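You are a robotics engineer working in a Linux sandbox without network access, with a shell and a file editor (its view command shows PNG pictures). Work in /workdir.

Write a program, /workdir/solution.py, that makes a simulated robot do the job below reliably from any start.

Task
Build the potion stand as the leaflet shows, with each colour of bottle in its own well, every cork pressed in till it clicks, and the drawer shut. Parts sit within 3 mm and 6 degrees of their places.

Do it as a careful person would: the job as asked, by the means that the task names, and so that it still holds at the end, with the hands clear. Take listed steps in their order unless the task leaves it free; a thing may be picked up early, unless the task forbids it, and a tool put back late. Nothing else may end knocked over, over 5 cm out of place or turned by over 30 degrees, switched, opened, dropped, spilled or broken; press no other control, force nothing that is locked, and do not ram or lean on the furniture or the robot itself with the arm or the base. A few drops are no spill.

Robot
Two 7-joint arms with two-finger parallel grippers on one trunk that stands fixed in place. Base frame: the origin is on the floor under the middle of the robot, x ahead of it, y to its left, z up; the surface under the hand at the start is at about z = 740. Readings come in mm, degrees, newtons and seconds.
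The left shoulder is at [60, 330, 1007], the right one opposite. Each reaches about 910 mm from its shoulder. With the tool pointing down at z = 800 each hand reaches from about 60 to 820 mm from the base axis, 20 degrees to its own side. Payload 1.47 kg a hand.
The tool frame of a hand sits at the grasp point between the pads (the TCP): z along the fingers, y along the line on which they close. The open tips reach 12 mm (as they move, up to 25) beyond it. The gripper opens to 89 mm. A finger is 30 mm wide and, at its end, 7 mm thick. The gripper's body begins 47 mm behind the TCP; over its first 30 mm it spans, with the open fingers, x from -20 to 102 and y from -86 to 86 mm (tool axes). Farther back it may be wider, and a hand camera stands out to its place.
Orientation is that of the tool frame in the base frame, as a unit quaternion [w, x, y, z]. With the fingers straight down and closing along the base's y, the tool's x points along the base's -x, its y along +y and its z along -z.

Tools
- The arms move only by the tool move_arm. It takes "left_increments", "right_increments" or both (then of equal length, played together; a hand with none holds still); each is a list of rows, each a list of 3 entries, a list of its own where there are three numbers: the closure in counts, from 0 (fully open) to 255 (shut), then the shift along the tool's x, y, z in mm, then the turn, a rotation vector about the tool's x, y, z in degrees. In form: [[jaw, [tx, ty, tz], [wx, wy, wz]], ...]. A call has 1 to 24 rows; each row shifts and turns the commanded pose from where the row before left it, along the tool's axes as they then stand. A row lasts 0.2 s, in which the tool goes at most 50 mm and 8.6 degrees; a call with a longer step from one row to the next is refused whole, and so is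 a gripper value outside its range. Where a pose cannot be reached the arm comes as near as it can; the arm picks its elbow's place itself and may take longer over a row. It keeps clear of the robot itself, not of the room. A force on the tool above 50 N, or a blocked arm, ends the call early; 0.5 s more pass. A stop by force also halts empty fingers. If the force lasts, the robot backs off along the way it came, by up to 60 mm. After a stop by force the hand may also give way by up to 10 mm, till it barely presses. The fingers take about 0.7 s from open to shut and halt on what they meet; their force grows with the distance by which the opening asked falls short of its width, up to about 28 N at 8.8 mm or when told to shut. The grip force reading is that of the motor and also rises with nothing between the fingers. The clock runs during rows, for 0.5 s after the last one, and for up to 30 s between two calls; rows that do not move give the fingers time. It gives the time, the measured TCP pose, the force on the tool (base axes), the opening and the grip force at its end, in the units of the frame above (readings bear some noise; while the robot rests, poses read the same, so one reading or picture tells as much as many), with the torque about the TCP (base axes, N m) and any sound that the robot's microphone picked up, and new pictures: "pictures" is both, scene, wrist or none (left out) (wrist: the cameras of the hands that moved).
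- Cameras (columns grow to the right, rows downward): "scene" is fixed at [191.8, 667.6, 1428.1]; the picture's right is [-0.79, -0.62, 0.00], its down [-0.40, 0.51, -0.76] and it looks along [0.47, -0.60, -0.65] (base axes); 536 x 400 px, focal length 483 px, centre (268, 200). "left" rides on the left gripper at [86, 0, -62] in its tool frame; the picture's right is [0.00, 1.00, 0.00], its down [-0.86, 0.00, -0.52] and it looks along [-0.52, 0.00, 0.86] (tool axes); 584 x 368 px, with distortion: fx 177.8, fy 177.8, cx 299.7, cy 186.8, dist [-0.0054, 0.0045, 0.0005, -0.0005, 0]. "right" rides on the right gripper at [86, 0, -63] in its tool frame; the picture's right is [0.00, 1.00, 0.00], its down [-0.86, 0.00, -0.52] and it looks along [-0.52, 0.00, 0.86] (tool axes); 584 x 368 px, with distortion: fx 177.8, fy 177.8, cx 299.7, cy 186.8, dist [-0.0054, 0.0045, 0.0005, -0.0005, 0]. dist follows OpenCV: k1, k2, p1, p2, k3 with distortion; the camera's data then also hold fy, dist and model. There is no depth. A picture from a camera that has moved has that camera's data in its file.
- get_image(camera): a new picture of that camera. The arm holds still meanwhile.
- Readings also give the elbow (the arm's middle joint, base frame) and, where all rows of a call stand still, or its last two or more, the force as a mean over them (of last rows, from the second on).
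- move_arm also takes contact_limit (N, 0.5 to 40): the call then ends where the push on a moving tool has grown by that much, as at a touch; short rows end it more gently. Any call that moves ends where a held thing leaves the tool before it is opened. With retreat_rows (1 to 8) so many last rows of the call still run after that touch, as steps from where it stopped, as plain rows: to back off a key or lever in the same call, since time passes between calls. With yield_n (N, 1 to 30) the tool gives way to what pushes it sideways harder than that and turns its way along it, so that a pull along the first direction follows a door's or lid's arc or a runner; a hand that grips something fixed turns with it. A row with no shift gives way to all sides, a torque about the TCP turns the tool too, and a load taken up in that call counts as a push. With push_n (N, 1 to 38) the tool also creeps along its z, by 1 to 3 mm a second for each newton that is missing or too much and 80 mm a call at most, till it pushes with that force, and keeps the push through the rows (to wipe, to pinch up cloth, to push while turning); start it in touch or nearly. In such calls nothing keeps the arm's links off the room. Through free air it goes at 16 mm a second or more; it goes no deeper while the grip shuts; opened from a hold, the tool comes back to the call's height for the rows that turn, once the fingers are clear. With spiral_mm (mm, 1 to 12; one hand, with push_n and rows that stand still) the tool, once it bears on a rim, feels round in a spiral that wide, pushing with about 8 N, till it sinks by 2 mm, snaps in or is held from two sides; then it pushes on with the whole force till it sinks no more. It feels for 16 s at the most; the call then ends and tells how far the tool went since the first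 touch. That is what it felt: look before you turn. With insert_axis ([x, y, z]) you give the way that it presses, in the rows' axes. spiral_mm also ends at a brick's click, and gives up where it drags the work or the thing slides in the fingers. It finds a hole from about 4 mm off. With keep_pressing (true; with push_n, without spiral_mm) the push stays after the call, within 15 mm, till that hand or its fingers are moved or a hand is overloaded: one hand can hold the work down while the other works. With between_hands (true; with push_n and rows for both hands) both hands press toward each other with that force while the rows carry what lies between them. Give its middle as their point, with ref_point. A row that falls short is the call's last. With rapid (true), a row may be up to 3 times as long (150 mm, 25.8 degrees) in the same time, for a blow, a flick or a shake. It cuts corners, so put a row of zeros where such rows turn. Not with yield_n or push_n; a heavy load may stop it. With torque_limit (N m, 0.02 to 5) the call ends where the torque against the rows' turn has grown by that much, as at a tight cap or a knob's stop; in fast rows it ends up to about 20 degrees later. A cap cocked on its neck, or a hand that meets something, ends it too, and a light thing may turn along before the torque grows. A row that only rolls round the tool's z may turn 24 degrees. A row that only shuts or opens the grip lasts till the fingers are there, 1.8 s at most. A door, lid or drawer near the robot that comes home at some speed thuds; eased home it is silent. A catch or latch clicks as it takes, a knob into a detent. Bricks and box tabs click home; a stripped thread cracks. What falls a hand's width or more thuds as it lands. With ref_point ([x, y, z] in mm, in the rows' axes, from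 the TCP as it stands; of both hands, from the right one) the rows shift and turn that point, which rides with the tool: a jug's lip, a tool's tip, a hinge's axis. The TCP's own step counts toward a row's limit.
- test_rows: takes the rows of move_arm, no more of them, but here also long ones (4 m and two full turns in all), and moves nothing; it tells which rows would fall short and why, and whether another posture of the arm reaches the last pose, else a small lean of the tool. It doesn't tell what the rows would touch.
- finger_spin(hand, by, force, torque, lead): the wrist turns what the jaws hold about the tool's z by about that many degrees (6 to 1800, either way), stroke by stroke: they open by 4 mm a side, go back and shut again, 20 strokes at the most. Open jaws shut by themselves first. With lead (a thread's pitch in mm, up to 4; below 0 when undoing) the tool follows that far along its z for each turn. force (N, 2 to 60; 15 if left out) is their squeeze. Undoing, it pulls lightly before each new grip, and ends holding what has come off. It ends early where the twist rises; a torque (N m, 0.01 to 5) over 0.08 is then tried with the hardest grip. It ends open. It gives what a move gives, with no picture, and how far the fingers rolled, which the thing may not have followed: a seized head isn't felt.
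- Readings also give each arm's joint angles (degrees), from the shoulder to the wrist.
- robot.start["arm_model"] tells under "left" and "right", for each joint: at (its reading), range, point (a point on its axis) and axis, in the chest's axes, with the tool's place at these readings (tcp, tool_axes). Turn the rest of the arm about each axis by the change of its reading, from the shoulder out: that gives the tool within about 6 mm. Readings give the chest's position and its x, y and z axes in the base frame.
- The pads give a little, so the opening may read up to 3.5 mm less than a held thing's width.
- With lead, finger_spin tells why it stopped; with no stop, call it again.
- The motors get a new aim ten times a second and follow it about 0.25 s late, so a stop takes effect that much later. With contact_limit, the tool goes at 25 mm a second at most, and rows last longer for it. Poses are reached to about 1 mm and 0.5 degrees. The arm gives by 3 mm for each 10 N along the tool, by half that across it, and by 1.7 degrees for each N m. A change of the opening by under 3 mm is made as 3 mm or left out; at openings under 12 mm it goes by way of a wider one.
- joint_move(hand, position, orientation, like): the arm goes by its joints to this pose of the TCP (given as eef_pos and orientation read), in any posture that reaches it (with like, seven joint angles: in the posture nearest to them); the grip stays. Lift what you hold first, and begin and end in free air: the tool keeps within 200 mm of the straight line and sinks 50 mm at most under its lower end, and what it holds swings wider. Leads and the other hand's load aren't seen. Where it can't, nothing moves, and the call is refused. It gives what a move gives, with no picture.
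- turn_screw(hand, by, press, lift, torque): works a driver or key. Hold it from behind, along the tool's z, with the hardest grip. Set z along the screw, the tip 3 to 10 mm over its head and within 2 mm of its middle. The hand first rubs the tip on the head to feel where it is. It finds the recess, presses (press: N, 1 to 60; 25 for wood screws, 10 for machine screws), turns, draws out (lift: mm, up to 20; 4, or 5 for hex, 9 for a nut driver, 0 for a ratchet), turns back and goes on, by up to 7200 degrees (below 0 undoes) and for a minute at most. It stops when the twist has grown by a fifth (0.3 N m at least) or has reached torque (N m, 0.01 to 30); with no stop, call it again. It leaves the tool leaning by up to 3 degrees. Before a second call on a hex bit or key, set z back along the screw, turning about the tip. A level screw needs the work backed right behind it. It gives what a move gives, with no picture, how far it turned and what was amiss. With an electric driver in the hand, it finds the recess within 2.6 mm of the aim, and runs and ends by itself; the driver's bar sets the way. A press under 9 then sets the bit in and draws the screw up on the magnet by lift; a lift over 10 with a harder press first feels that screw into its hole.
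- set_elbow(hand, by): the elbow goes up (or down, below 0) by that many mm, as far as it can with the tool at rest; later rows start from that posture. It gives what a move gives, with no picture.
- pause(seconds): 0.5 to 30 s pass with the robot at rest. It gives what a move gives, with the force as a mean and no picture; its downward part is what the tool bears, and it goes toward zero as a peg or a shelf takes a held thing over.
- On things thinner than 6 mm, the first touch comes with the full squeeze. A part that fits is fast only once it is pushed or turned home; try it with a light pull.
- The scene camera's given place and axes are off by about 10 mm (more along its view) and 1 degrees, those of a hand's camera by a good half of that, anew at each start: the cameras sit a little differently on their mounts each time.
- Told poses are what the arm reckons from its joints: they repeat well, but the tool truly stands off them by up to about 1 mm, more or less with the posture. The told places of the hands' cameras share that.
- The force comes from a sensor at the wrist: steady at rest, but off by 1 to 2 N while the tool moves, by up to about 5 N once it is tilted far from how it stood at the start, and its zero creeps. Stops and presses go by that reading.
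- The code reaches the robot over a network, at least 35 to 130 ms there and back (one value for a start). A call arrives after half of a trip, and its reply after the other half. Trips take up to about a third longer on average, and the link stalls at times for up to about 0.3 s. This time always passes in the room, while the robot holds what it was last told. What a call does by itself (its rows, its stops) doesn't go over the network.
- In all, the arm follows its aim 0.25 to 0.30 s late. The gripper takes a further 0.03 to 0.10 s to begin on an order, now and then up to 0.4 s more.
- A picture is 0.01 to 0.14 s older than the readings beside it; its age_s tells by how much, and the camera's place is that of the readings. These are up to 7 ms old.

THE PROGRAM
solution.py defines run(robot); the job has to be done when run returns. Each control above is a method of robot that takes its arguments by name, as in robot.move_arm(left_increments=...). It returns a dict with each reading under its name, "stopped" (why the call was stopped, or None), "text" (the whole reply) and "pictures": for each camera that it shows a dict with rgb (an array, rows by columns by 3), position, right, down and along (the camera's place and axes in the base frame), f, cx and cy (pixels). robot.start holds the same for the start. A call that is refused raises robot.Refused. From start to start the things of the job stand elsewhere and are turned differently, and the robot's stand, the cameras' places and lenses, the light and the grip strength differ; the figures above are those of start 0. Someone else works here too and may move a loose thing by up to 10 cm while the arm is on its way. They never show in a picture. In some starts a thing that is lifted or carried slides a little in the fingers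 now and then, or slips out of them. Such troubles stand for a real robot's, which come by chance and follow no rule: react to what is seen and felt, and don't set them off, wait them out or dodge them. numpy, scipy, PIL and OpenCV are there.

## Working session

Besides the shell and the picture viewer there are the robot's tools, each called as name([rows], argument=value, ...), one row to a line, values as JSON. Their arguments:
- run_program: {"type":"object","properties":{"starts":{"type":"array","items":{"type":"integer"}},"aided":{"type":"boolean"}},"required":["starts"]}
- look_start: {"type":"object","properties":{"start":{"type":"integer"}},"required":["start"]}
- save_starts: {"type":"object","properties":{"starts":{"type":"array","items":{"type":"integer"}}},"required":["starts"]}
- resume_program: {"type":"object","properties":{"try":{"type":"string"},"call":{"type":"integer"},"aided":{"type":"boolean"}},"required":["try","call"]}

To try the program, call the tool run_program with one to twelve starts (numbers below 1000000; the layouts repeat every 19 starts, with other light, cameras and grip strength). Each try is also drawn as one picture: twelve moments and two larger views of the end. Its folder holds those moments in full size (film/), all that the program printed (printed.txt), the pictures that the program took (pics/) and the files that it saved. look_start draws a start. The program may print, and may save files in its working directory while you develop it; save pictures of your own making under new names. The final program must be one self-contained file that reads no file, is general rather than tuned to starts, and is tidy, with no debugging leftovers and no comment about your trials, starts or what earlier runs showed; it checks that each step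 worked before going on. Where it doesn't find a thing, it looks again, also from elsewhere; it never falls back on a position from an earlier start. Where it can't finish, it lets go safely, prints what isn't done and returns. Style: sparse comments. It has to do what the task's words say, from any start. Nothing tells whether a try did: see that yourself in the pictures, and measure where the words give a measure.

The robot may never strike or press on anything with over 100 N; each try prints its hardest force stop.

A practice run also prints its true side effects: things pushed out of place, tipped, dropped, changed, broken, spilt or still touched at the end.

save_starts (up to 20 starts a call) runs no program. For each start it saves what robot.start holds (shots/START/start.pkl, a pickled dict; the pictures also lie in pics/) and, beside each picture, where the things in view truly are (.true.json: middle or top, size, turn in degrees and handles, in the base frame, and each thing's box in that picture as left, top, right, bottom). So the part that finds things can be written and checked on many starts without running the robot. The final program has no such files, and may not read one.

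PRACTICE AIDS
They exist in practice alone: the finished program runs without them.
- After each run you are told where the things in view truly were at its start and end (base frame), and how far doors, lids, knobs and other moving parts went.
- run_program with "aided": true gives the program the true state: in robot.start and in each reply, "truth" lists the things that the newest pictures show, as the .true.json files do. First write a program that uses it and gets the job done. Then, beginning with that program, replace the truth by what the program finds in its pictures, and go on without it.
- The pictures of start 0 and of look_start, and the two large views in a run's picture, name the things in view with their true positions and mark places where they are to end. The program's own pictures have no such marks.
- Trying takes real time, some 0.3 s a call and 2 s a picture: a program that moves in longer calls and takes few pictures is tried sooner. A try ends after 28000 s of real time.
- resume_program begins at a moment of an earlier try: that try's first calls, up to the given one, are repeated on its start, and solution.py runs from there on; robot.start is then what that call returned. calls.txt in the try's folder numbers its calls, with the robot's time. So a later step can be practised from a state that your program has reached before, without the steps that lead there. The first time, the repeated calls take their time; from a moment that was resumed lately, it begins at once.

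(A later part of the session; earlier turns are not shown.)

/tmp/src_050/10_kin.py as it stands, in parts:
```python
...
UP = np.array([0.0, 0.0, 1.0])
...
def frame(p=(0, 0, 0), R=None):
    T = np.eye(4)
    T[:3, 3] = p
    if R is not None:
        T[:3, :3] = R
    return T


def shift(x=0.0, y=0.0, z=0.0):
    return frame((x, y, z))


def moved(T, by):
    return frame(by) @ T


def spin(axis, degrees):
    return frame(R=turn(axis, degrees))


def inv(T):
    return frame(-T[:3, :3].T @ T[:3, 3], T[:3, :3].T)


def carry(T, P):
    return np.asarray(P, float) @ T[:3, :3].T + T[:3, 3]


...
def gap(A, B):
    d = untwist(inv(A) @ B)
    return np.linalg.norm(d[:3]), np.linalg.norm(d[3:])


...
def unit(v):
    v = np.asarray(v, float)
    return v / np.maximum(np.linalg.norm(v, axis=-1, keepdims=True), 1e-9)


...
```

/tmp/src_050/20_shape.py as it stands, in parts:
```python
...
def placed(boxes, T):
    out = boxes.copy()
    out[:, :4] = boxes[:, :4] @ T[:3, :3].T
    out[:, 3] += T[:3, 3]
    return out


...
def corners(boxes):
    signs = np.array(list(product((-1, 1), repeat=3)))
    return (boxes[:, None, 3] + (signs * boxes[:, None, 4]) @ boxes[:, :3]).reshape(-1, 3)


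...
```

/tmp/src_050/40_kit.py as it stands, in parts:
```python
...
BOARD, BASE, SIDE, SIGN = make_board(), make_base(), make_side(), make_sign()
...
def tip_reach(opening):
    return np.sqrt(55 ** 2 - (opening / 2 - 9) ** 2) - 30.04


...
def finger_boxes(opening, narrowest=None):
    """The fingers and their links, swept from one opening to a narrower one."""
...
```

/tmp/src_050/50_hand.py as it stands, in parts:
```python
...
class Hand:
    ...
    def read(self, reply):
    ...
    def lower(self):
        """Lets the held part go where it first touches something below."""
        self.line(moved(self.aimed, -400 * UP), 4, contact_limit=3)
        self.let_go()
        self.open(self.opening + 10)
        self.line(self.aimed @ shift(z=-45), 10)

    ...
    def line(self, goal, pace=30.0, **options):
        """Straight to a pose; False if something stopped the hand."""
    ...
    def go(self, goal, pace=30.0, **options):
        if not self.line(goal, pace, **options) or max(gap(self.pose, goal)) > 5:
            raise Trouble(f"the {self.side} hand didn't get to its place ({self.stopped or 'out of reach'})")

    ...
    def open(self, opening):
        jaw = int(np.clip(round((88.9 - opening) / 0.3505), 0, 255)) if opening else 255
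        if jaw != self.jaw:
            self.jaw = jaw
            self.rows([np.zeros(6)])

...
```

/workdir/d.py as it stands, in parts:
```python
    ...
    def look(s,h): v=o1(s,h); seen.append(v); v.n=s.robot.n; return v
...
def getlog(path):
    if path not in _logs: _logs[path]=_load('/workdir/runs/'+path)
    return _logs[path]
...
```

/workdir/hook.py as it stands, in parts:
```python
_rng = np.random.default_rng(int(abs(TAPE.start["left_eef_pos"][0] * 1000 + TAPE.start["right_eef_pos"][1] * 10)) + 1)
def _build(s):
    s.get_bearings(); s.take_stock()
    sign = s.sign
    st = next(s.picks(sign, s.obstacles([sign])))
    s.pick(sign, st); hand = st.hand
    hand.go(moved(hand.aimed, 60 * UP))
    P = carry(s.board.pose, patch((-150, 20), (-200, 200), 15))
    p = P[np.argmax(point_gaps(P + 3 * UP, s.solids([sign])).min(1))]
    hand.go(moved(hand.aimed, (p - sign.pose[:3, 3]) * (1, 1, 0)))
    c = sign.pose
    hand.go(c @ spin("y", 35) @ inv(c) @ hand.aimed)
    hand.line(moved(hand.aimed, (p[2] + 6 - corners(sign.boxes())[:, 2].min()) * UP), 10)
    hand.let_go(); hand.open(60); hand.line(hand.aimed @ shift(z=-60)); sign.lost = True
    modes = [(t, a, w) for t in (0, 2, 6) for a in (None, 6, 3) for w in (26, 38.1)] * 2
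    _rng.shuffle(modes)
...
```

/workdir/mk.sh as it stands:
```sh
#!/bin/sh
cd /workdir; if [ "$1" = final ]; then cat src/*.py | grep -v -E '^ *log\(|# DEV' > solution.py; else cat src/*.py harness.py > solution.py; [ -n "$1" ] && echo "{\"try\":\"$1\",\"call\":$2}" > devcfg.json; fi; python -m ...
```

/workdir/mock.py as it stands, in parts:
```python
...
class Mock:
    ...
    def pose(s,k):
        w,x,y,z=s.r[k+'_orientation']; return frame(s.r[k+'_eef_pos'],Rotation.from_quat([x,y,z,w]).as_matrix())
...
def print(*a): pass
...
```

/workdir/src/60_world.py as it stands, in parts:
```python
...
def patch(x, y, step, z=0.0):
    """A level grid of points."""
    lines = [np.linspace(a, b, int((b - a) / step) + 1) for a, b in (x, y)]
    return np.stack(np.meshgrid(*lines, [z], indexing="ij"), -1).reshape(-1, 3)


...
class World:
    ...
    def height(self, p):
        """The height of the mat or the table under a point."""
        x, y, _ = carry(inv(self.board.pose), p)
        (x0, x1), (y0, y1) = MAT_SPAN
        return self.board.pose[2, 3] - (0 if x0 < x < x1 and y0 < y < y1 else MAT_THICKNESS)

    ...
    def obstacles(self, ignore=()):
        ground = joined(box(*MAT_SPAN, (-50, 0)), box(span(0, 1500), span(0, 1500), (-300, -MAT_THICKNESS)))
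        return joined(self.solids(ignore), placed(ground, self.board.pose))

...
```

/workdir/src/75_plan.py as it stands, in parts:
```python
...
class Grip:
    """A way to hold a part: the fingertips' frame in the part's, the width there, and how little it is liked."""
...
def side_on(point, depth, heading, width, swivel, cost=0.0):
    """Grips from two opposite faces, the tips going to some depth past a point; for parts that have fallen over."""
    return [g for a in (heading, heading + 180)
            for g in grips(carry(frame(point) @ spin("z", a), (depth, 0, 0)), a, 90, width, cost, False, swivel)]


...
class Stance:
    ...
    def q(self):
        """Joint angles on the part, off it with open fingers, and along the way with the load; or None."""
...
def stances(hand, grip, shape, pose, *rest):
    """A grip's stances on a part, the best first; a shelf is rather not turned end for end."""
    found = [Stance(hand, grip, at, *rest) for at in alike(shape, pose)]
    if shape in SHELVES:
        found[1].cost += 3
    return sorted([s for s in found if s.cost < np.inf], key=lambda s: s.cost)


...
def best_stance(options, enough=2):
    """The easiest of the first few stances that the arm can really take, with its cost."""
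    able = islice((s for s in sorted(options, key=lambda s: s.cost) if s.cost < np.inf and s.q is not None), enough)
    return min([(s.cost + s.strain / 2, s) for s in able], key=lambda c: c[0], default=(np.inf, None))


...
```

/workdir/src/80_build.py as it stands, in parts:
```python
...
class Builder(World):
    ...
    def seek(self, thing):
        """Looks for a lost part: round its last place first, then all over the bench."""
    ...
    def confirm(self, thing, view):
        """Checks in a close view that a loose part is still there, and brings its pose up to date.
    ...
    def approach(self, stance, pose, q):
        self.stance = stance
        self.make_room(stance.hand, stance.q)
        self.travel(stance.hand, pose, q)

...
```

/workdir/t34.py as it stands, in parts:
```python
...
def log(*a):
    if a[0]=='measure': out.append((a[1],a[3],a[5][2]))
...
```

```bash
cd /workdir && export OMP_NUM_THREADS=1; for r in 128 132 134 136; do echo == $r; grep -E "TRY|TROUBLE" runs/055_start$r/trace.txt | sort -k4,4n -k5,5 -k6,6n | cut -d' ' -f3- | cut -c1-120 | head -37; done; cat > t126.py <<'E'
exec(open('d.py').read())
for run in sys.argv[1:]:
    L=getlog(run)
    for n,x in enumerate(L[1:],1):
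        nm,k,r=x
        if isinstance(r,dict) and r.get('stopped') and 'contact' not in str(r['stopped']).lower() and 'touch' not in str(r['stopped']).lower(): print(run,n,nm,r['stopped'],r['text'].splitlines()[0][:150])
E
python t126.py 055_start128 055_start132 055_start134 | head -20
```

```text
== 128
TRY 0 3 26 MISS before 1.3 0.3 closed 25.2 3.06 2.0 lifted 25.6 0.0 0
TRY 0 3 26 OK before 0.95 -0.2 closed 28.1 0.78 -0.2 lifted 28.1 28.1 0
TRY 0 3 38.1 MISS before 1.01 -0.2 closed 37.1 1.18 2.8 lifted 35.3 0.0 0
TRY 0 3 38.1 MISS before 0.96 0.7 closed 37.4 1.1 2.3 lifted 35.3 0.0 0
TRY 0 6 26 MISS before 1.33 0.1 closed 22.0 3.48 4.7 lifted 22.0 0.0 0
TRY 0 6 26 MISS before 1.15 -0.1 closed 22.3 3.29 4.8 lifted 22.3 0.0 0
TRY 0 6 38.1 MISS before 1.06 0.1 closed 37.4 0.9 2.7 lifted 30.2 0.0 0
TRY 0 6 38.1 MISS before 1.16 0.3 closed 31.3 3.05 7.8 lifted 29.9 0.0 0
TRY 0 None 26 MISS before 1.25 0.2 closed 0.0 3.48 4.8 lifted 0.0 0.0 0
TRY 0 None 26 MISS before 1.2 1.6 closed 0.0 3.39 7.6 lifted 0.0 0.0 0
TRY 0 None 38.1 MISS before 1.02 0.9 closed 0.0 3.29 8.5 lifted 0.0 0.0 0
TRY 0 None 38.1 MISS before 1.16 0.4 closed 0.0 3.28 6.7 lifted 0.0 0.0 0
TRY 2 3 26 MISS before 1.1 0.5 closed 25.2 3.36 2.1 lifted 25.2 0.0 0
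TRY 2 3 26 MISS before 1.0 0.4 closed 25.6 3.18 2.0 lifted 25.6 0.0 0
TRY 2 3 38.1 MISS before 0.76 0.4 closed 37.1 1.18 2.6 lifted 35.6 0.0 0
TRY 2 3 38.1 MISS before 0.66 0.1 closed 36.4 2.32 2.5 lifted 36.4 0.0 0
TRY 2 6 26 MISS before 0.79 0.2 closed 28.1 0.87 0.3 lifted 28.1 0.0 0
TRY 2 6 26 MISS before 0.59 0.0 closed 28.4 1.09 0.2 lifted 21.2 0.0 0
TRY 2 6 38.1 MISS before 1.16 -0.1 closed 37.4 0.9 2.8 lifted 30.2 0.0 0
TRY 2 6 38.1 MISS before 0.77 0.6 closed 32.0 0.8 3.1 lifted 32.0 0.0 0
TRY 2 None 26 MISS before 3.75 0.7 closed 0.0 3.68 -0.2 lifted 0.0 0.0 0
TRY 2 None 26 MISS before 0.89 1.2 closed 0.0 3.48 5.8 lifted 0.0 0.0 0
TRY 2 None 38.1 MISS before 0.96 0.2 closed 0.0 3.28 7.6 lifted 0.0 0.0 0
TRY 2 None 38.1 OK before 0.46 -0.5 closed 37.4 0.7 2.2 lifted 37.4 37.4 0
TRY 6 3 26 OK before 0.95 0.8 closed 28.4 0.89 3.0 lifted 28.4 28.4 0
TRY 6 3 26 MISS before 0.53 4.3 closed 25.2 0.66 2.0 lifted 25.2 0.0 0
TRY 6 3 38.1 MISS before 1.12 0.8 closed 37.4 1.2 3.4 lifted 35.6 0.0 0
TRY 6 3 38.1 MISS before 1.12 0.4 closed 37.1 1.28 2.1 lifted 35.3 0.0 0
TRY 6 6 26 MISS before 0.95 0.8 closed 22.3 3.29 4.3 lifted 22.3 0.0 0
TRY 6 6 26 OK before 0.25 4.7 closed 27.7 0.26 5.0 lifted 27.7 27.7 0
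TRY 6 6 38.1 MISS before 1.06 1.0 closed 32.4 2.82 6.1 lifted 32.0 0.0 0
TRY 6 6 38.1 OK before 1.06 0.9 closed 37.4 0.9 2.6 lifted 37.4 37.4 0
TRY 6 None 26 MISS before 0.93 0.8 closed 0.0 3.58 1.7 lifted 0.0 0.0 0
TRY 6 None 26 OK before 0.15 5.3 closed 28.1 0.98 8.2 lifted 28.1 28.1 0
TRY 6 None 38.1 OK before 1.11 1.0 closed 37.4 1.2 2.8 lifted 37.4 37.4 0
TRY 6 None 38.1 OK before -4.97 2.0 closed 37.4 -5.18 4.4 lifted 37.4 37.4 0
== 132
TRY 0 3 26 OK before 0.5 -0.2 closed 27.6 -0.29 0.0 lifted 27.6 27.6 0
TRY 0 3 26 MISS before 6.49 -0.7 closed 25.6 5.73 -0.3 lifted 25.6 0.0 0
TRY 0 3 38.1 MISS before 1.35 0.1 closed 37.6 0.98 2.9 lifted 35.1 0.0 0
TRY 0 3 38.1 MISS before 1.31 0.0 closed 37.6 0.78 2.9 lifted 37.6 0.0 0
TRY 0 6 26 MISS before 0.75 0.5 closed 28.3 0.84 0.2 lifted 22.0 0.0 0
TRY 0 6 26 MISS before 0.65 0.2 closed 22.0 3.44 1.5 lifted 22.4 0.0 0
TRY 0 6 38.1 MISS before 2.11 0.0 closed 31.9 2.65 5.2 lifted 31.9 0.0 0
TRY 0 6 38.1 MISS before 0.85 0.1 closed 37.6 0.78 2.8 lifted 31.9 0.0 0
TRY 0 None 26 MISS before 0.75 0.1 closed 0.0 2.95 6.0 lifted 0.0 0.0 0
TRY 0 None 26 OK before 4.5 0.1 closed 28.3 4.27 0.1 lifted 28.3 28.3 0
TRY 0 None 38.1 OK before 0.91 0.1 closed 37.6 0.48 2.6 lifted 37.6 37.6 0
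TRY 0 None 38.1 MISS before 3.82 -0.2 closed 0.0 4.11 1.0 lifted 0.0 0.0 0
TRY 2 3 26 OK before 0.35 0.2 closed 27.9 0.43 0.2 lifted 27.9 27.9 0
TRY 2 3 26 OK before 0.45 0.2 closed 27.9 0.43 0.1 lifted 27.9 27.9 0
TRY 2 3 38.1 MISS before 0.51 -0.1 closed 37.6 0.98 2.7 lifted 35.5 0.0 0
TRY 2 3 38.1 OK before 1.61 0.7 closed 37.6 1.54 3.2 lifted 37.6 37.6 0
TRY 2 6 26 OK before 1.11 0.8 closed 27.9 1.86 1.1 lifted 27.9 27.9 0
TRY 2 6 26 OK before 2.41 0.1 closed 27.9 2.23 0.1 lifted 27.9 27.9 0
TRY 2 6 38.1 OK before 0.61 0.9 closed 37.6 0.28 3.0 lifted 37.6 37.6 0
TRY 2 6 38.1 MISS before 0.65 0.5 closed 32.9 2.71 1.8 lifted 32.9 0.0 0
TRY 2 None 26 OK before -3.43 -0.3 closed 27.9 -3.87 -0.1 lifted 27.9 27.9 0
TRY 2 None 26 OK before 3.3 0.0 closed 27.9 2.83 0.2 lifted 27.9 27.9 0
TRY 2 None 38.1 OK before 1.93 0.6 closed 37.6 1.67 3.0 lifted 37.6 37.6 0
TRY 2 None 38.1 OK before 1.73 0.3 closed 37.6 1.98 3.0 lifted 37.6 37.6 0
TRY 6 3 26 OK before 0.3 0.1 closed 27.9 0.23 2.9 lifted 27.9 27.9 0
TRY 6 3 26 OK before 0.5 0.3 closed 27.9 0.43 2.4 lifted 27.9 27.9 0
TRY 6 3 38.1 OK before 0.85 1.0 closed 37.6 0.79 5.1 lifted 37.6 37.6 0
TRY 6 3 38.1 OK before 1.93 1.3 closed 37.6 1.67 3.4 lifted 37.6 37.6 0
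TRY 6 6 26 MISS before 0.35 0.5 closed 28.3 0.44 2.8 lifted 22.4 0.0 0
TRY 6 6 26 MISS before 0.45 0.6 closed 22.0 2.74 5.6 lifted 22.0 0.0 1
TRY 6 6 38.1 OK before 2.03 0.7 closed 37.6 1.98 3.7 lifted 37.6 37.6 0
TRY 6 6 38.1 OK before 1.31 0.5 closed 37.6 1.55 3.1 lifted 37.6 37.6 0
TRY 6 None 26 MISS before 0.45 1.3 closed 0.0 3.24 2.4 lifted 0.0 0.0 0
TRY 6 None 26 OK before 2.71 0.1 closed 27.9 2.23 0.2 lifted 27.9 27.9 0
TRY 6 None 38.1 OK before 1.83 0.9 closed 37.6 1.66 3.6 lifted 37.6 37.6 0
TRY 6 None 38.1 OK before 1.62 0.8 closed 38.0 1.78 3.1 lifted 38.0 38.0 0
== 134
TRY 0 3 26 MISS before 0.79 -0.1 closed 26.0 0.39 -0.1 lifted 25.5 0.0 0
TRY 0 3 26 OK before 0.33 -0.1 closed 28.3 -0.01 -0.1 lifted 28.3 28.3 0
TRY 0 3 38.1 MISS before 2.04 0.1 closed 34.7 2.98 1.4 lifted 34.7 0.0 0
TRY 0 3 38.1 MISS before 1.67 -0.2 closed 34.7 2.89 1.5 lifted 34.7 0.0 0
TRY 0 6 26 MISS before 1.86 -0.1 closed 22.7 2.9 3.0 lifted 22.7 0.0 1
TRY 0 6 26 MISS before 0.49 -0.1 closed 22.1 2.99 4.4 lifted 22.1 0.0 0
TRY 0 6 38.1 MISS before 1.58 0.2 closed 37.5 0.82 1.0 lifted 30.0 0.0 0
TRY 0 6 38.1 MISS before 0.77 0.1 closed 33.3 2.68 6.2 lifted 31.9 0.0 0
TRY 0 None 26 MISS before 0.69 -0.3 closed 0.0 2.99 5.1 lifted 0.0 0.0 1
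TRY 0 None 26 MISS before 1.46 -0.2 closed 0.0 3.09 2.0 lifted 0.0 0.0 1
TRY 0 None 38.1 OK before 0.77 -0.2 closed 37.5 0.42 2.1 lifted 37.5 37.5 0
TRY 0 None 38.1 MISS before 1.64 0.1 closed 0.0 2.99 6.3 lifted 0.0 0.0 1
TRY 2 3 26 MISS before 0.73 -0.2 closed 24.9 2.76 1.4 lifted 25.2 0.0 1
TRY 2 3 26 OK before 0.39 0.4 closed 27.7 0.36 -0.2 lifted 27.7 28.0 0
TRY 2 3 38.1 MISS before 0.37 0.4 closed 35.3 2.43 1.5 lifted 35.6 0.0 0
TRY 2 3 38.1 MISS before 0.73 0.1 closed 35.6 1.86 1.9 lifted 35.6 0.0 0
TRY 2 6 26 MISS before 0.59 0.4 closed 22.4 2.79 5.4 lifted 22.4 0.0 0
TRY 2 6 26 MISS before 0.79 0.0 closed 22.1 3.19 5.0 lifted 22.1 0.0 0
TRY 2 6 38.1 OK before 0.67 0.0 closed 37.5 0.62 2.9 lifted 37.5 37.5 0
TRY 2 6 38.1 MISS before 0.58 0.1 closed 22.7 3.3 2.8 lifted 31.9 0.0 1
TRY 2 None 26 MISS before 0.49 0.3 closed 0.0 2.99 1.3 lifted 0.0 0.0 1
TRY 2 None 26 OK before -3.41 0.0 closed 28.0 -3.62 0.3 lifted 28.0 28.0 0
TRY 2 None 38.1 MISS before 0.78 0.4 closed 0.0 2.89 7.9 lifted 0.0 0.0 0
TRY 2 None 38.1 MISS before 0.87 0.0 closed 0.0 3.09 6.0 lifted 0.0 0.0 0
TRY 6 3 26 OK before 0.63 0.2 closed 28.0 0.57 2.8 lifted 28.0 28.0 0
TRY 6 3 26 OK before 0.38 0.6 closed 28.0 0.67 2.2 lifted 28.0 27.7 0
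TRY 6 3 38.1 OK before 0.48 0.2 closed 37.5 0.42 1.5 lifted 37.5 37.5 1
TRY 6 3 38.1 MISS before 0.33 3.9 closed 37.5 0.92 5.0 lifted 35.3 0.0 1
TRY 6 6 26 OK before 0.46 0.7 closed 28.0 0.78 2.4 lifted 28.0 28.0 1
TRY 6 6 26 MISS before 0.43 0.0 closed 22.4 2.79 5.6 lifted 22.4 0.0 0
TRY 6 6 38.1 MISS before 0.47 0.7 closed 30.8 2.62 7.9 lifted 31.9 0.0 0
TRY 6 6 38.1 MISS before 0.67 1.3 closed 37.5 0.82 4.5 lifted 30.8 0.0 1
TRY 6 None 26 MISS before 0.69 0.1 closed 0.0 3.19 4.8 lifted 0.0 0.0 0
TRY 6 None 26 MISS before 0.53 0.0 closed 0.0 3.09 5.1 lifted 0.0 0.0 0
TRY 6 None 38.1 OK before 0.43 0.2 closed 37.5 0.42 2.0 lifted 37.5 37.5 0
TRY 6 None 38.1 MISS before 0.58 0.9 closed 0.0 3.09 1.2 lifted 0.0 0.0 0
== 136
TRY 0 3 26 MISS before 6.15 0.0 closed 25.6 6.57 -0.1 lifted 25.6 0.0 0
TRY 0 3 26 MISS before 9.35 0.2 closed 25.2 8.79 -0.3 lifted 25.2 0.0 0
TRY 0 3 38.1 MISS before 5.46 -0.3 closed 34.8 4.18 0.0 lifted 34.8 0.0 0
TRY 0 3 38.1 MISS before 5.67 -0.1 closed 34.8 4.2 0.2 lifted 34.8 0.0 0
TRY 0 6 26 OK before 0.43 -0.1 closed 28.0 0.45 2.5 lifted 28.0 28.0 0
TRY 0 6 26 MISS before 1.17 0.1 closed 22.8 3.17 3.7 lifted 22.8 0.0 0
TRY 0 6 38.1 MISS before 1.9 0.2 closed 32.4 3.0 3.4 lifted 32.0 0.0 0
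TRY 0 6 38.1 MISS before 2.4 0.2 closed 32.0 2.87 3.8 lifted 32.0 0.0 0
TRY 0 None 26 MISS before 1.67 -0.2 closed 0.0 3.26 2.8 lifted 0.0 0.0 0
TRY 0 None 26 MISS before 2.6 -0.3 closed 0.0 3.16 2.4 lifted 0.0 0.0 0
TRY 0 None 38.1 MISS before 2.85 0.1 closed 0.0 3.16 4.5 lifted 0.0 0.0 0
TRY 0 None 38.1 MISS before 2.55 0.0 closed 0.0 3.16 4.9 lifted 0.0 0.0 0
TRY 2 3 26 OK before 1.21 0.9 closed 29.6 0.94 2.1 lifted 29.6 29.6 0
TRY 2 3 26 OK before 4.09 -0.3 closed 28.4 3.76 0.0 lifted 28.4 28.4 0
TRY 2 3 38.1 OK before 0.34 0.7 closed 37.6 0.5 2.9 lifted 37.6 37.6 0
TRY 2 3 38.1 OK before 1.22 0.9 closed 38.0 1.15 2.5 lifted 38.0 38.0 0
TRY 2 6 26 MISS before 0.7 0.3 closed 28.4 0.77 2.6 lifted 21.6 0.0 0
TRY 2 6 26 OK before 0.57 -0.2 closed 27.6 0.53 -0.2 lifted 27.6 27.6 0
TRY 2 6 38.1 MISS before 0.84 0.5 closed 37.6 1.1 3.0 lifted 30.8 0.0 0
TRY 2 6 38.1 OK before 0.35 0.2 closed 37.6 0.4 2.7 lifted 37.6 37.6 0
TRY 2 None 26 OK before 0.84 0.1 closed 27.2 0.82 0.2 lifted 27.2 27.2 0
TRY 2 None 26 OK before 4.19 -0.1 closed 28.4 4.01 -0.3 lifted 28.4 28.4 0
TRY 2 None 38.1 OK before 0.5 -0.1 closed 37.6 0.5 2.4 lifted 37.6 37.6 0
TRY 2 None 38.1 OK before 1.25 1.2 closed 37.6 0.96 2.6 lifted 37.6 37.6 0
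TRY 6 3 26 OK before 0.3 0.0 closed 28.4 0.37 0.3 lifted 28.4 28.4 0
TRY 6 3 26 OK before 0.6 0.9 closed 28.4 0.57 0.5 lifted 28.4 28.4 0
TRY 6 3 38.1 OK before 0.51 5.0 closed 37.6 0.2 6.6 lifted 37.6 37.6 0
TRY 6 3 38.1 OK before 0.25 0.4 closed 37.6 0.5 2.5 lifted 37.6 37.6 0
TRY 6 6 26 MISS before 0.77 0.9 closed 22.0 2.86 5.0 lifted 22.0 0.0 0
TRY 6 6 26 OK before 0.6 4.3 closed 28.4 0.57 4.4 lifted 28.4 28.4 0
TRY 6 6 38.1 OK before 0.61 0.7 closed 37.6 0.6 2.9 lifted 37.6 37.6 0
TRY 6 6 38.1 OK before 0.35 0.4 closed 37.6 0.3 3.1 lifted 37.6 37.6 0
TRY 6 None 26 OK before 2.05 -0.3 closed 28.0 1.67 -0.3 lifted 28.0 28.0 0
TRY 6 None 26 OK before 3.42 0.0 closed 28.0 3.11 0.2 lifted 28.0 28.0 0
TRY 6 None 38.1 OK before 0.81 1.5 closed 38.0 1.16 4.5 lifted 38.0 38.0 0
TRY 6 None 38.1 OK before 1.49 0.7 closed 37.6 1.04 3.6 lifted 37.6 37.6 0
 055_start128 154 move_arm stopped in row 3 (right hand): the force on the tool changed by as much as was asked; the commanded pose now lies on the row's line, as far along as the tool got clock: 252.4
 055_start128 167 move_arm stopped in row 3 (right hand): the held thing left the tool; the commanded pose is now the measured one clock: 264.9
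 055_start128 178 move_arm stopped in row 3 (right hand): the held thing left the tool; the commanded pose is now the measured one clock: 274.0
 055_start128 190 move_arm stopped in row 3 (right hand): the held thing left the tool; the commanded pose is now the measured one clock: 285.0
 055_start128 199 move_arm stopped in row 7 (right hand): the force on the tool changed by as much as was asked; the commanded pose now lies on the row's line, as far along as the tool got clock: 293.8
 055_start128 201 move_arm stopped in row 3 (right hand): the held thing left the tool; the commanded pose is now the measured one clock: 296.0
 055_start128 210 move_arm stopped in row 7 (right hand): the force on the tool changed by as much as was asked; the commanded pose now lies on the row's line, as far along as the tool got clock: 304.7
 055_start128 211 move_arm stopped in row 1 (right hand): the held thing left the tool; the commanded pose is now the measured one clock: 306.4
 055_start128 223 move_arm stopped in row 6 (right hand): the force on the tool changed by as much as was asked; the commanded pose now lies on the row's line, as far along as the tool got clock: 318.3
 055_start128 226 move_arm stopped in row 1 (right hand): the held thing left the tool; the commanded pose is now the measured one clock: 322.2
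 055_start128 235 move_arm stopped in row 7 (right hand): the force on the tool changed by as much as was asked; the commanded pose now lies on the row's line, as far along as the tool got clock: 330.4
 055_start128 237 move_arm stopped in row 3 (right hand): the held thing left the tool; the commanded pose is now the measured one clock: 332.9
 055_start128 248 move_arm stopped in row 3 (right hand): the held thing left the tool; the commanded pose is now the measured one clock: 342.4
 055_start128 257 move_arm stopped in row 9 (right hand): the force on the tool changed by as much as was asked; the commanded pose now lies on the row's line, as far along as the tool got clock: 351.4
 055_start128 269 move_arm stopped in row 9 (right hand): the force on the tool changed by as much as was asked; the commanded pose now lies on the row's line, as far along as the tool got clock: 364.7
 055_start128 271 move_arm stopped in row 3 (right hand): the held thing left the tool; the commanded pose is now the measured one clock: 367.4
 055_start128 281 move_arm stopped in row 9 (right hand): the force on the tool changed by as much as was asked; the commanded pose now lies on the row's line, as far along as the tool got clock: 378.1
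 055_start128 282 move_arm stopped in row 1 (right hand): the force on the tool passed its limit at 50 N (the readings are from after the stop); the commanded pose is now the measured one clock: 379.2
 055_start128 283 move_arm stopped in row 3 (right hand): the held thing left the tool; the commanded pose is now the measured one clock: 380.2
 055_start128 292 move_arm stopped in row 9 (right hand): the force on the tool changed by as much as was asked; the commanded pose now lies on the row's line, as far along as the tool got clock: 389.4Traceback (most recent call last):
  File "/workdir/t126.py", line 6, in <module>
    if isinstance(r,dict) and r.get('stopped') and 'contact' not in str(r['stopped']).lower() and 'touch' not in str(r['stopped']).lower(): print(run,n,nm,r['stopped'],r['text'].splitlines()[0][:150])
                                                                                                                                            ~~~~~^^^^^^^^^^^^^^^^^^^^^^^^^^^^^^^^^^^^^^^^^^^^^^^^^^^^^^^
  File "harness.py", line 51, in print
    _bi.print(f'[{TAPE.n} {TAPE.clock:.0f}s]' if TAPE else '', *[round(float(x), 2) if isinstance(x, (float, np.floating)) else x for x in a], flush=True, **k)
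    ~~~~~~~~~^^^^^^^^^^^^^^^^^^^^^^^^^^^^^^^^^^^^^^^^^^^^^^^^^^^^^^^^^^^^^^^^^^^^^^^^^^^^^^^^^^^^^^^^^^^^^^^^^^^^^^^^^^^^^^^^^^^^^^^^^^^^^^^^^^^^^^^^^^^^^^^^^^
BrokenPipeError: [Errno 32] Broken pipe
Exception ignored on flushing sys.stdout:
BrokenPipeError: [Errno 32] Broken pipe
```

```bash
cd /workdir && export OMP_NUM_THREADS=1; cat > t126.py <<'E'
exec(open('d.py').read())
for run in sys.argv[1:]:
    L=getlog(run)
    for n,x in enumerate(L[1:],1):
        nm,k,r=x
        if isinstance(r,dict) and 'passed its limit' in r.get('text',''):
            for m in (n-1,n):
                nm,k,r=L[m]; side='left' if 'left_increments' in k else 'right'
                print(run,m,nm,side,k[side+'_increments'][0][0],len(k[side+'_increments']),r[side+'_eef_pos'],r[side+'_opening'],r[side+'_wrist_force'],r['stopped'] and r['stopped'][:40])
E
python t126.py 055_start128 055_start132 055_start134; grep -h -E "^\[(28[0-9]) " runs/055_start128/trace.txt | cut -c1-150; grep -h stock runs/055_start1{28,32,34}/trace.txt; sed -n '/^class Fit/,/^class Problem/p' src/30_view.py
```

```text
 055_start128 281 move_arm right 154 9 [456.0, 87.0, 770.9] 35.3 [-0.5, 0.3, 0.6] stopped in row 9 (right hand): the force
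 055_start128 282 move_arm right 255 1 [457.0, 87.1, 773.5] 0.0 [-0.4, -0.1, 1.5] stopped in row 1 (right hand): the force
 055_start128 293 move_arm right 154 1 [462.9, -27.9, 771.0] 37.4 [-1.5, -0.3, 2.7] None
 055_start128 294 move_arm right 154 4 [463.2, -27.8, 772.5] 35.6 [-0.6, 0.6, 2.0] stopped in row 2 (right hand): the force
 055_start132 412 move_arm right 154 9 [386.9, -104.5, 770.2] 34.8 [-0.3, -0.2, 0.9] stopped in row 9 (right hand): the force
 055_start132 413 move_arm right 255 1 [387.1, -104.3, 772.9] 0.0 [-1.2, -0.2, 2.0] stopped in row 1 (right hand): the force
 055_start132 458 move_arm right 154 9 [379.7, -105.9, 770.8] 35.1 [-0.3, 0.2, 0.3] None
 055_start132 459 move_arm right 191 1 [380.1, -105.2, 772.0] 27.9 [0.7, 0.6, 0.6] stopped in row 1 (right hand): the force
 055_start134 544 move_arm right 119 9 [452.1, -158.8, 768.9] 47.6 [0.0, 0.2, -1.4] stopped in row 8 (right hand): the force
 055_start134 545 move_arm right 162 1 [453.2, -157.9, 773.6] 22.7 [1.1, 1.3, 1.3] stopped in row 1 (right hand): the force
[283 380s] TRY 6 None 26 MISS before 0.93 0.8 closed 0.0 3.58 1.7 lifted 0.0 0.0 0
[286 382s] confirm 0.28 116 [-1.3 -1.7  0.1 -0.1 -0.  -0.2]
[286 382s] confirm 0.87 139 [ -7.1  -0.6  -0.1  -0.1   0.1 -12.2]
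[289 385s] confirm 0.89 131 [ 0.3 -0.8  0.   0.2 -0.1 -0.1]
[104 142s] stock [0.88, 0.88, 0.86, 0.81, 0.89, 0.87, 0.78] [601.   87.2 745.7]
[111 152s] stock [0.86, 0.91, 0.83, 0.8, 0.91, 0.9, 0.82] [509.1 -87.2 745.4]
[107 145s] stock [0.85, 0.86, 0.71, 0.76, 0.83, 0.85, 0.78] [ 577.3 -104.1  745.4]
class Fit(Unknown):
    """A shape near a pose; spread holds in the anchor's frame. Only the listed views count, if any."""

    def __init__(self, shape, pose, spread, anchor=None, views=None):
        super().__init__(spread)
        self.shape, self.guess, self.views = shape, pose, views
        self.anchor = frame(pose[:3, 3]) if anchor is None else anchor
        self.support = self.seen = 0.0

    @property
    def pose(self):
        return self.anchor @ twist(self.x) @ inv(self.anchor) @ self.guess

    def boxes(self):
        return placed(grown(self.shape.boxes, 0.6), self.pose)

    def scatter(self, views, others=joined(), rounds=5, count=300):
        """Random search for the start of the fit."""
        rng = np.random.default_rng(0)
        width = self.spread.copy()
        for _ in range(rounds):
            X = self.x + rng.normal(size=(count, 6)) * width * (np.arange(count) > 0)[:, None]
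            R = self.anchor[:3, :3] @ Rotation.from_rotvec(np.radians(X[:, 3:])).as_matrix()
            score, total = -0.004 * ((X / self.spread) ** 2).sum(1), 1e-9
            matches = np.zeros(count)
            for view in self.views or views:
                P, _, normal, _, weight = view.outline(self.shape, self.pose, others, 250)
                P = carry(inv(self.anchor @ twist(self.x)), P)
                matches += view.match(P @ R.transpose(0, 2, 1) + carry(self.anchor, X[:, None, :3]), normal, weight)
                total += weight.sum()
            elite = X[np.argsort(-score - matches / total)[:count // 15]]
            self.x, width = elite[0], 0.75 * elite.std(0) + 0.2 * width


class Problem:
```

```bash
cd /workdir && python - <<'E'
s=open('hook.py').read()
a=s.index("    modes = ")
s=s[:a]+'''    modes = [(d, pitch, a, yw) for d in (0.7, 2, 3.5) for pitch in (0, 25) for a in (None, 3) for yw in ((75, 28), (8, 40.2), (36, 37.7))]
    modes = [modes[i] for i in _rng.permutation(len(modes))]
    home = p
    def level():
        T = sign.pose; k = np.sign(T[2, 0]); x = k * UP; y = unit(T[:3, 1] * (1, 1, 0))
        sign.pose = frame((*T[:2, 3], s.height(T[:3, 3]) + 1.5), np.c_[x, y, np.cross(x, y)])
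    for d, pitch, ask, (y, w) in modes:
        try:
            if sign.lost: s.seek(sign)
            level()
            ob = s.obstacles([sign])
            gs = [Grip(g.pose @ shift(z=tip_reach(w) - 2) @ shift(x=15 * k * bool(pitch)) @ spin("y", -pitch * k) @ shift(x=-15 * k * bool(pitch)), w, 0, False) for k in (-1, 1) for j in (-1, 1) for g in side_on((0, j * y, min(w, 26 if y == 75 else 99) / 2), 2.1, 0, w, 90)]
            if pitch: gs = [Grip(g.pose @ shift(z=tip_reach(w) - 2) @ spin("y", pitch * k) @ shift(x=15 * k), w, 0, False) for k in (-1, 1) for j in (-1, 1) for g in side_on((0, j * min(y, 66), min(w, 26 if y == 75 else 99) / 2), 2.1, 0, w, 90)]
            opts = [x for g in gs for h in s.hands for x in stances(h, g, SIGN, sign.pose, 26 * UP, ob, (9,), (0, 1))]
            for x in opts: x.cost += 3 * (x.hand is not hand) + gap(x.pose, hand.pose)[1] / 30
            _, st = best_stance(opts, 1)
            hand = st.hand; believed = sign.pose
            hand.open(st.opening); s.approach(st, st.off, st.q[1]); s.confirm(sign, s.look(hand)); level()
            goal = sign.pose @ inv(believed) @ st.pose
            hand.go(moved(goal, 15 * UP)); idle = hand.force
            hand.line(moved(goal, 1.5 * UP))
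            hand.line(moved(goal, -6 * UP), 0.8, contact_limit=3)
            hand.line(moved(hand.aimed, -d * UP))
            tip = lambda: corners(placed(finger_boxes(hand.opening), hand.pose))[:, 2].min() - s.board.pose[2, 3]
            t0, f0 = tip(), (hand.force - idle)[2]
            hand.open(0 if ask is None else w - ask)
            o1, t1, f1, spike = hand.opening, tip(), (hand.force - idle)[2], "passed its limit" in hand.text
            hand.line(moved(hand.aimed, (20 + d) * UP), 4)
            o2 = hand.opening; spike |= "passed its limit" in hand.text
            hand.open(0); o3 = hand.opening
            log("TRY", d, pitch, ask, w, "OK" if o3 > w - 4 else "MISS", "before", t0, f0, "closed", o1, t1, f1, "lifted", o2, o3, spike)
            if o3 > 1:
                back = (home - carry(sign.pose, (0, 0, 16))) * (1, 1, 0); back = back * (np.linalg.norm(back) > 15)
                hand.line(moved(hand.aimed, back), 15); hand.line(moved(hand.aimed, -18 * UP), 6); sign.pose = moved(sign.pose, back); goal = moved(goal, back)
            hand.open(st.opening); hand.line(moved(goal, 45 * UP))
            try: s.confirm(sign, s.look(hand))
            except Trouble: pass
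        except Exception as e:
            log("TROUBLE", e, type(e) is not Trouble and _tb.format_exc())
Builder.build = _build
'''
s=s.replace("patch((-150, 20), (-200, 200), 15)","patch((-125, 20), (-200, 200), 15)")
open('hook.py','w').write(s)
E
cat > t127.py <<'E'
exec(open('d.py').read())
for pitch in (0,25):
  for y,w in ((75,28),(8,40.2)):
    gs = [Grip(g.pose @ shift(z=tip_reach(w) - 2) @ spin("y", pitch * k) @ shift(x=15 * k*bool(pitch)), w, 0, False) for k in (-1, 1) for j in (1,) for g in side_on((0, j * min(y, 66), min(w, 26 if y == 75 else 99) / 2), 2.1, 0, w, 90)]
    for g in gs[:2]+gs[4:6]:
        C=corners(placed(finger_boxes(w),g.pose)); i=C[:,0].argmax(); print(pitch,y,C[i],g.pose[:3,2])
E
OMP_NUM_THREADS=1 python t127.py
```

```text
 0 75 [ 0.1 50.7 27. ] [ 1.  0. -0.]
 0 75 [ 0.1 81.3 34. ] [ 1.  0. -0.]
 0 75 [ 0.1 50.7 27. ] [ 1.  0. -0.]
 0 75 [ 0.1 81.3 34. ] [ 1.  0. -0.]
 0 8 [ 0.1 -7.3 40.2] [ 1.  0. -0.]
 0 8 [ 0.1 23.3 47.2] [ 1.  0. -0.]
 0 8 [ 0.1 -7.3 40.2] [ 1.  0. -0.]
 0 8 [ 0.1 23.3 47.2] [ 1.  0. -0.]
 25 75 [ 0.23 66.27 27.  ] [ 0.91 -0.42 -0.  ]
 25 75 [ 0.23 65.73 34.  ] [ 0.91  0.42 -0.  ]
 25 75 [ 0.23 65.73 27.  ] [ 0.91  0.42 -0.  ]
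 25 75 [ 0.23 66.27 34.  ] [ 0.91 -0.42 -0.  ]
 25 8 [ 0.23  8.27 40.2 ] [ 0.91 -0.42 -0.  ]
 25 8 [ 0.23  7.73 47.2 ] [ 0.91  0.42 -0.  ]
 25 8 [ 0.23  7.73 40.2 ] [ 0.91  0.42 -0.  ]
 25 8 [ 0.23  8.27 47.2 ] [ 0.91 -0.42 -0.  ]
```

```bash
cd /workdir && ./mk.sh
```

```text
(no output)
```

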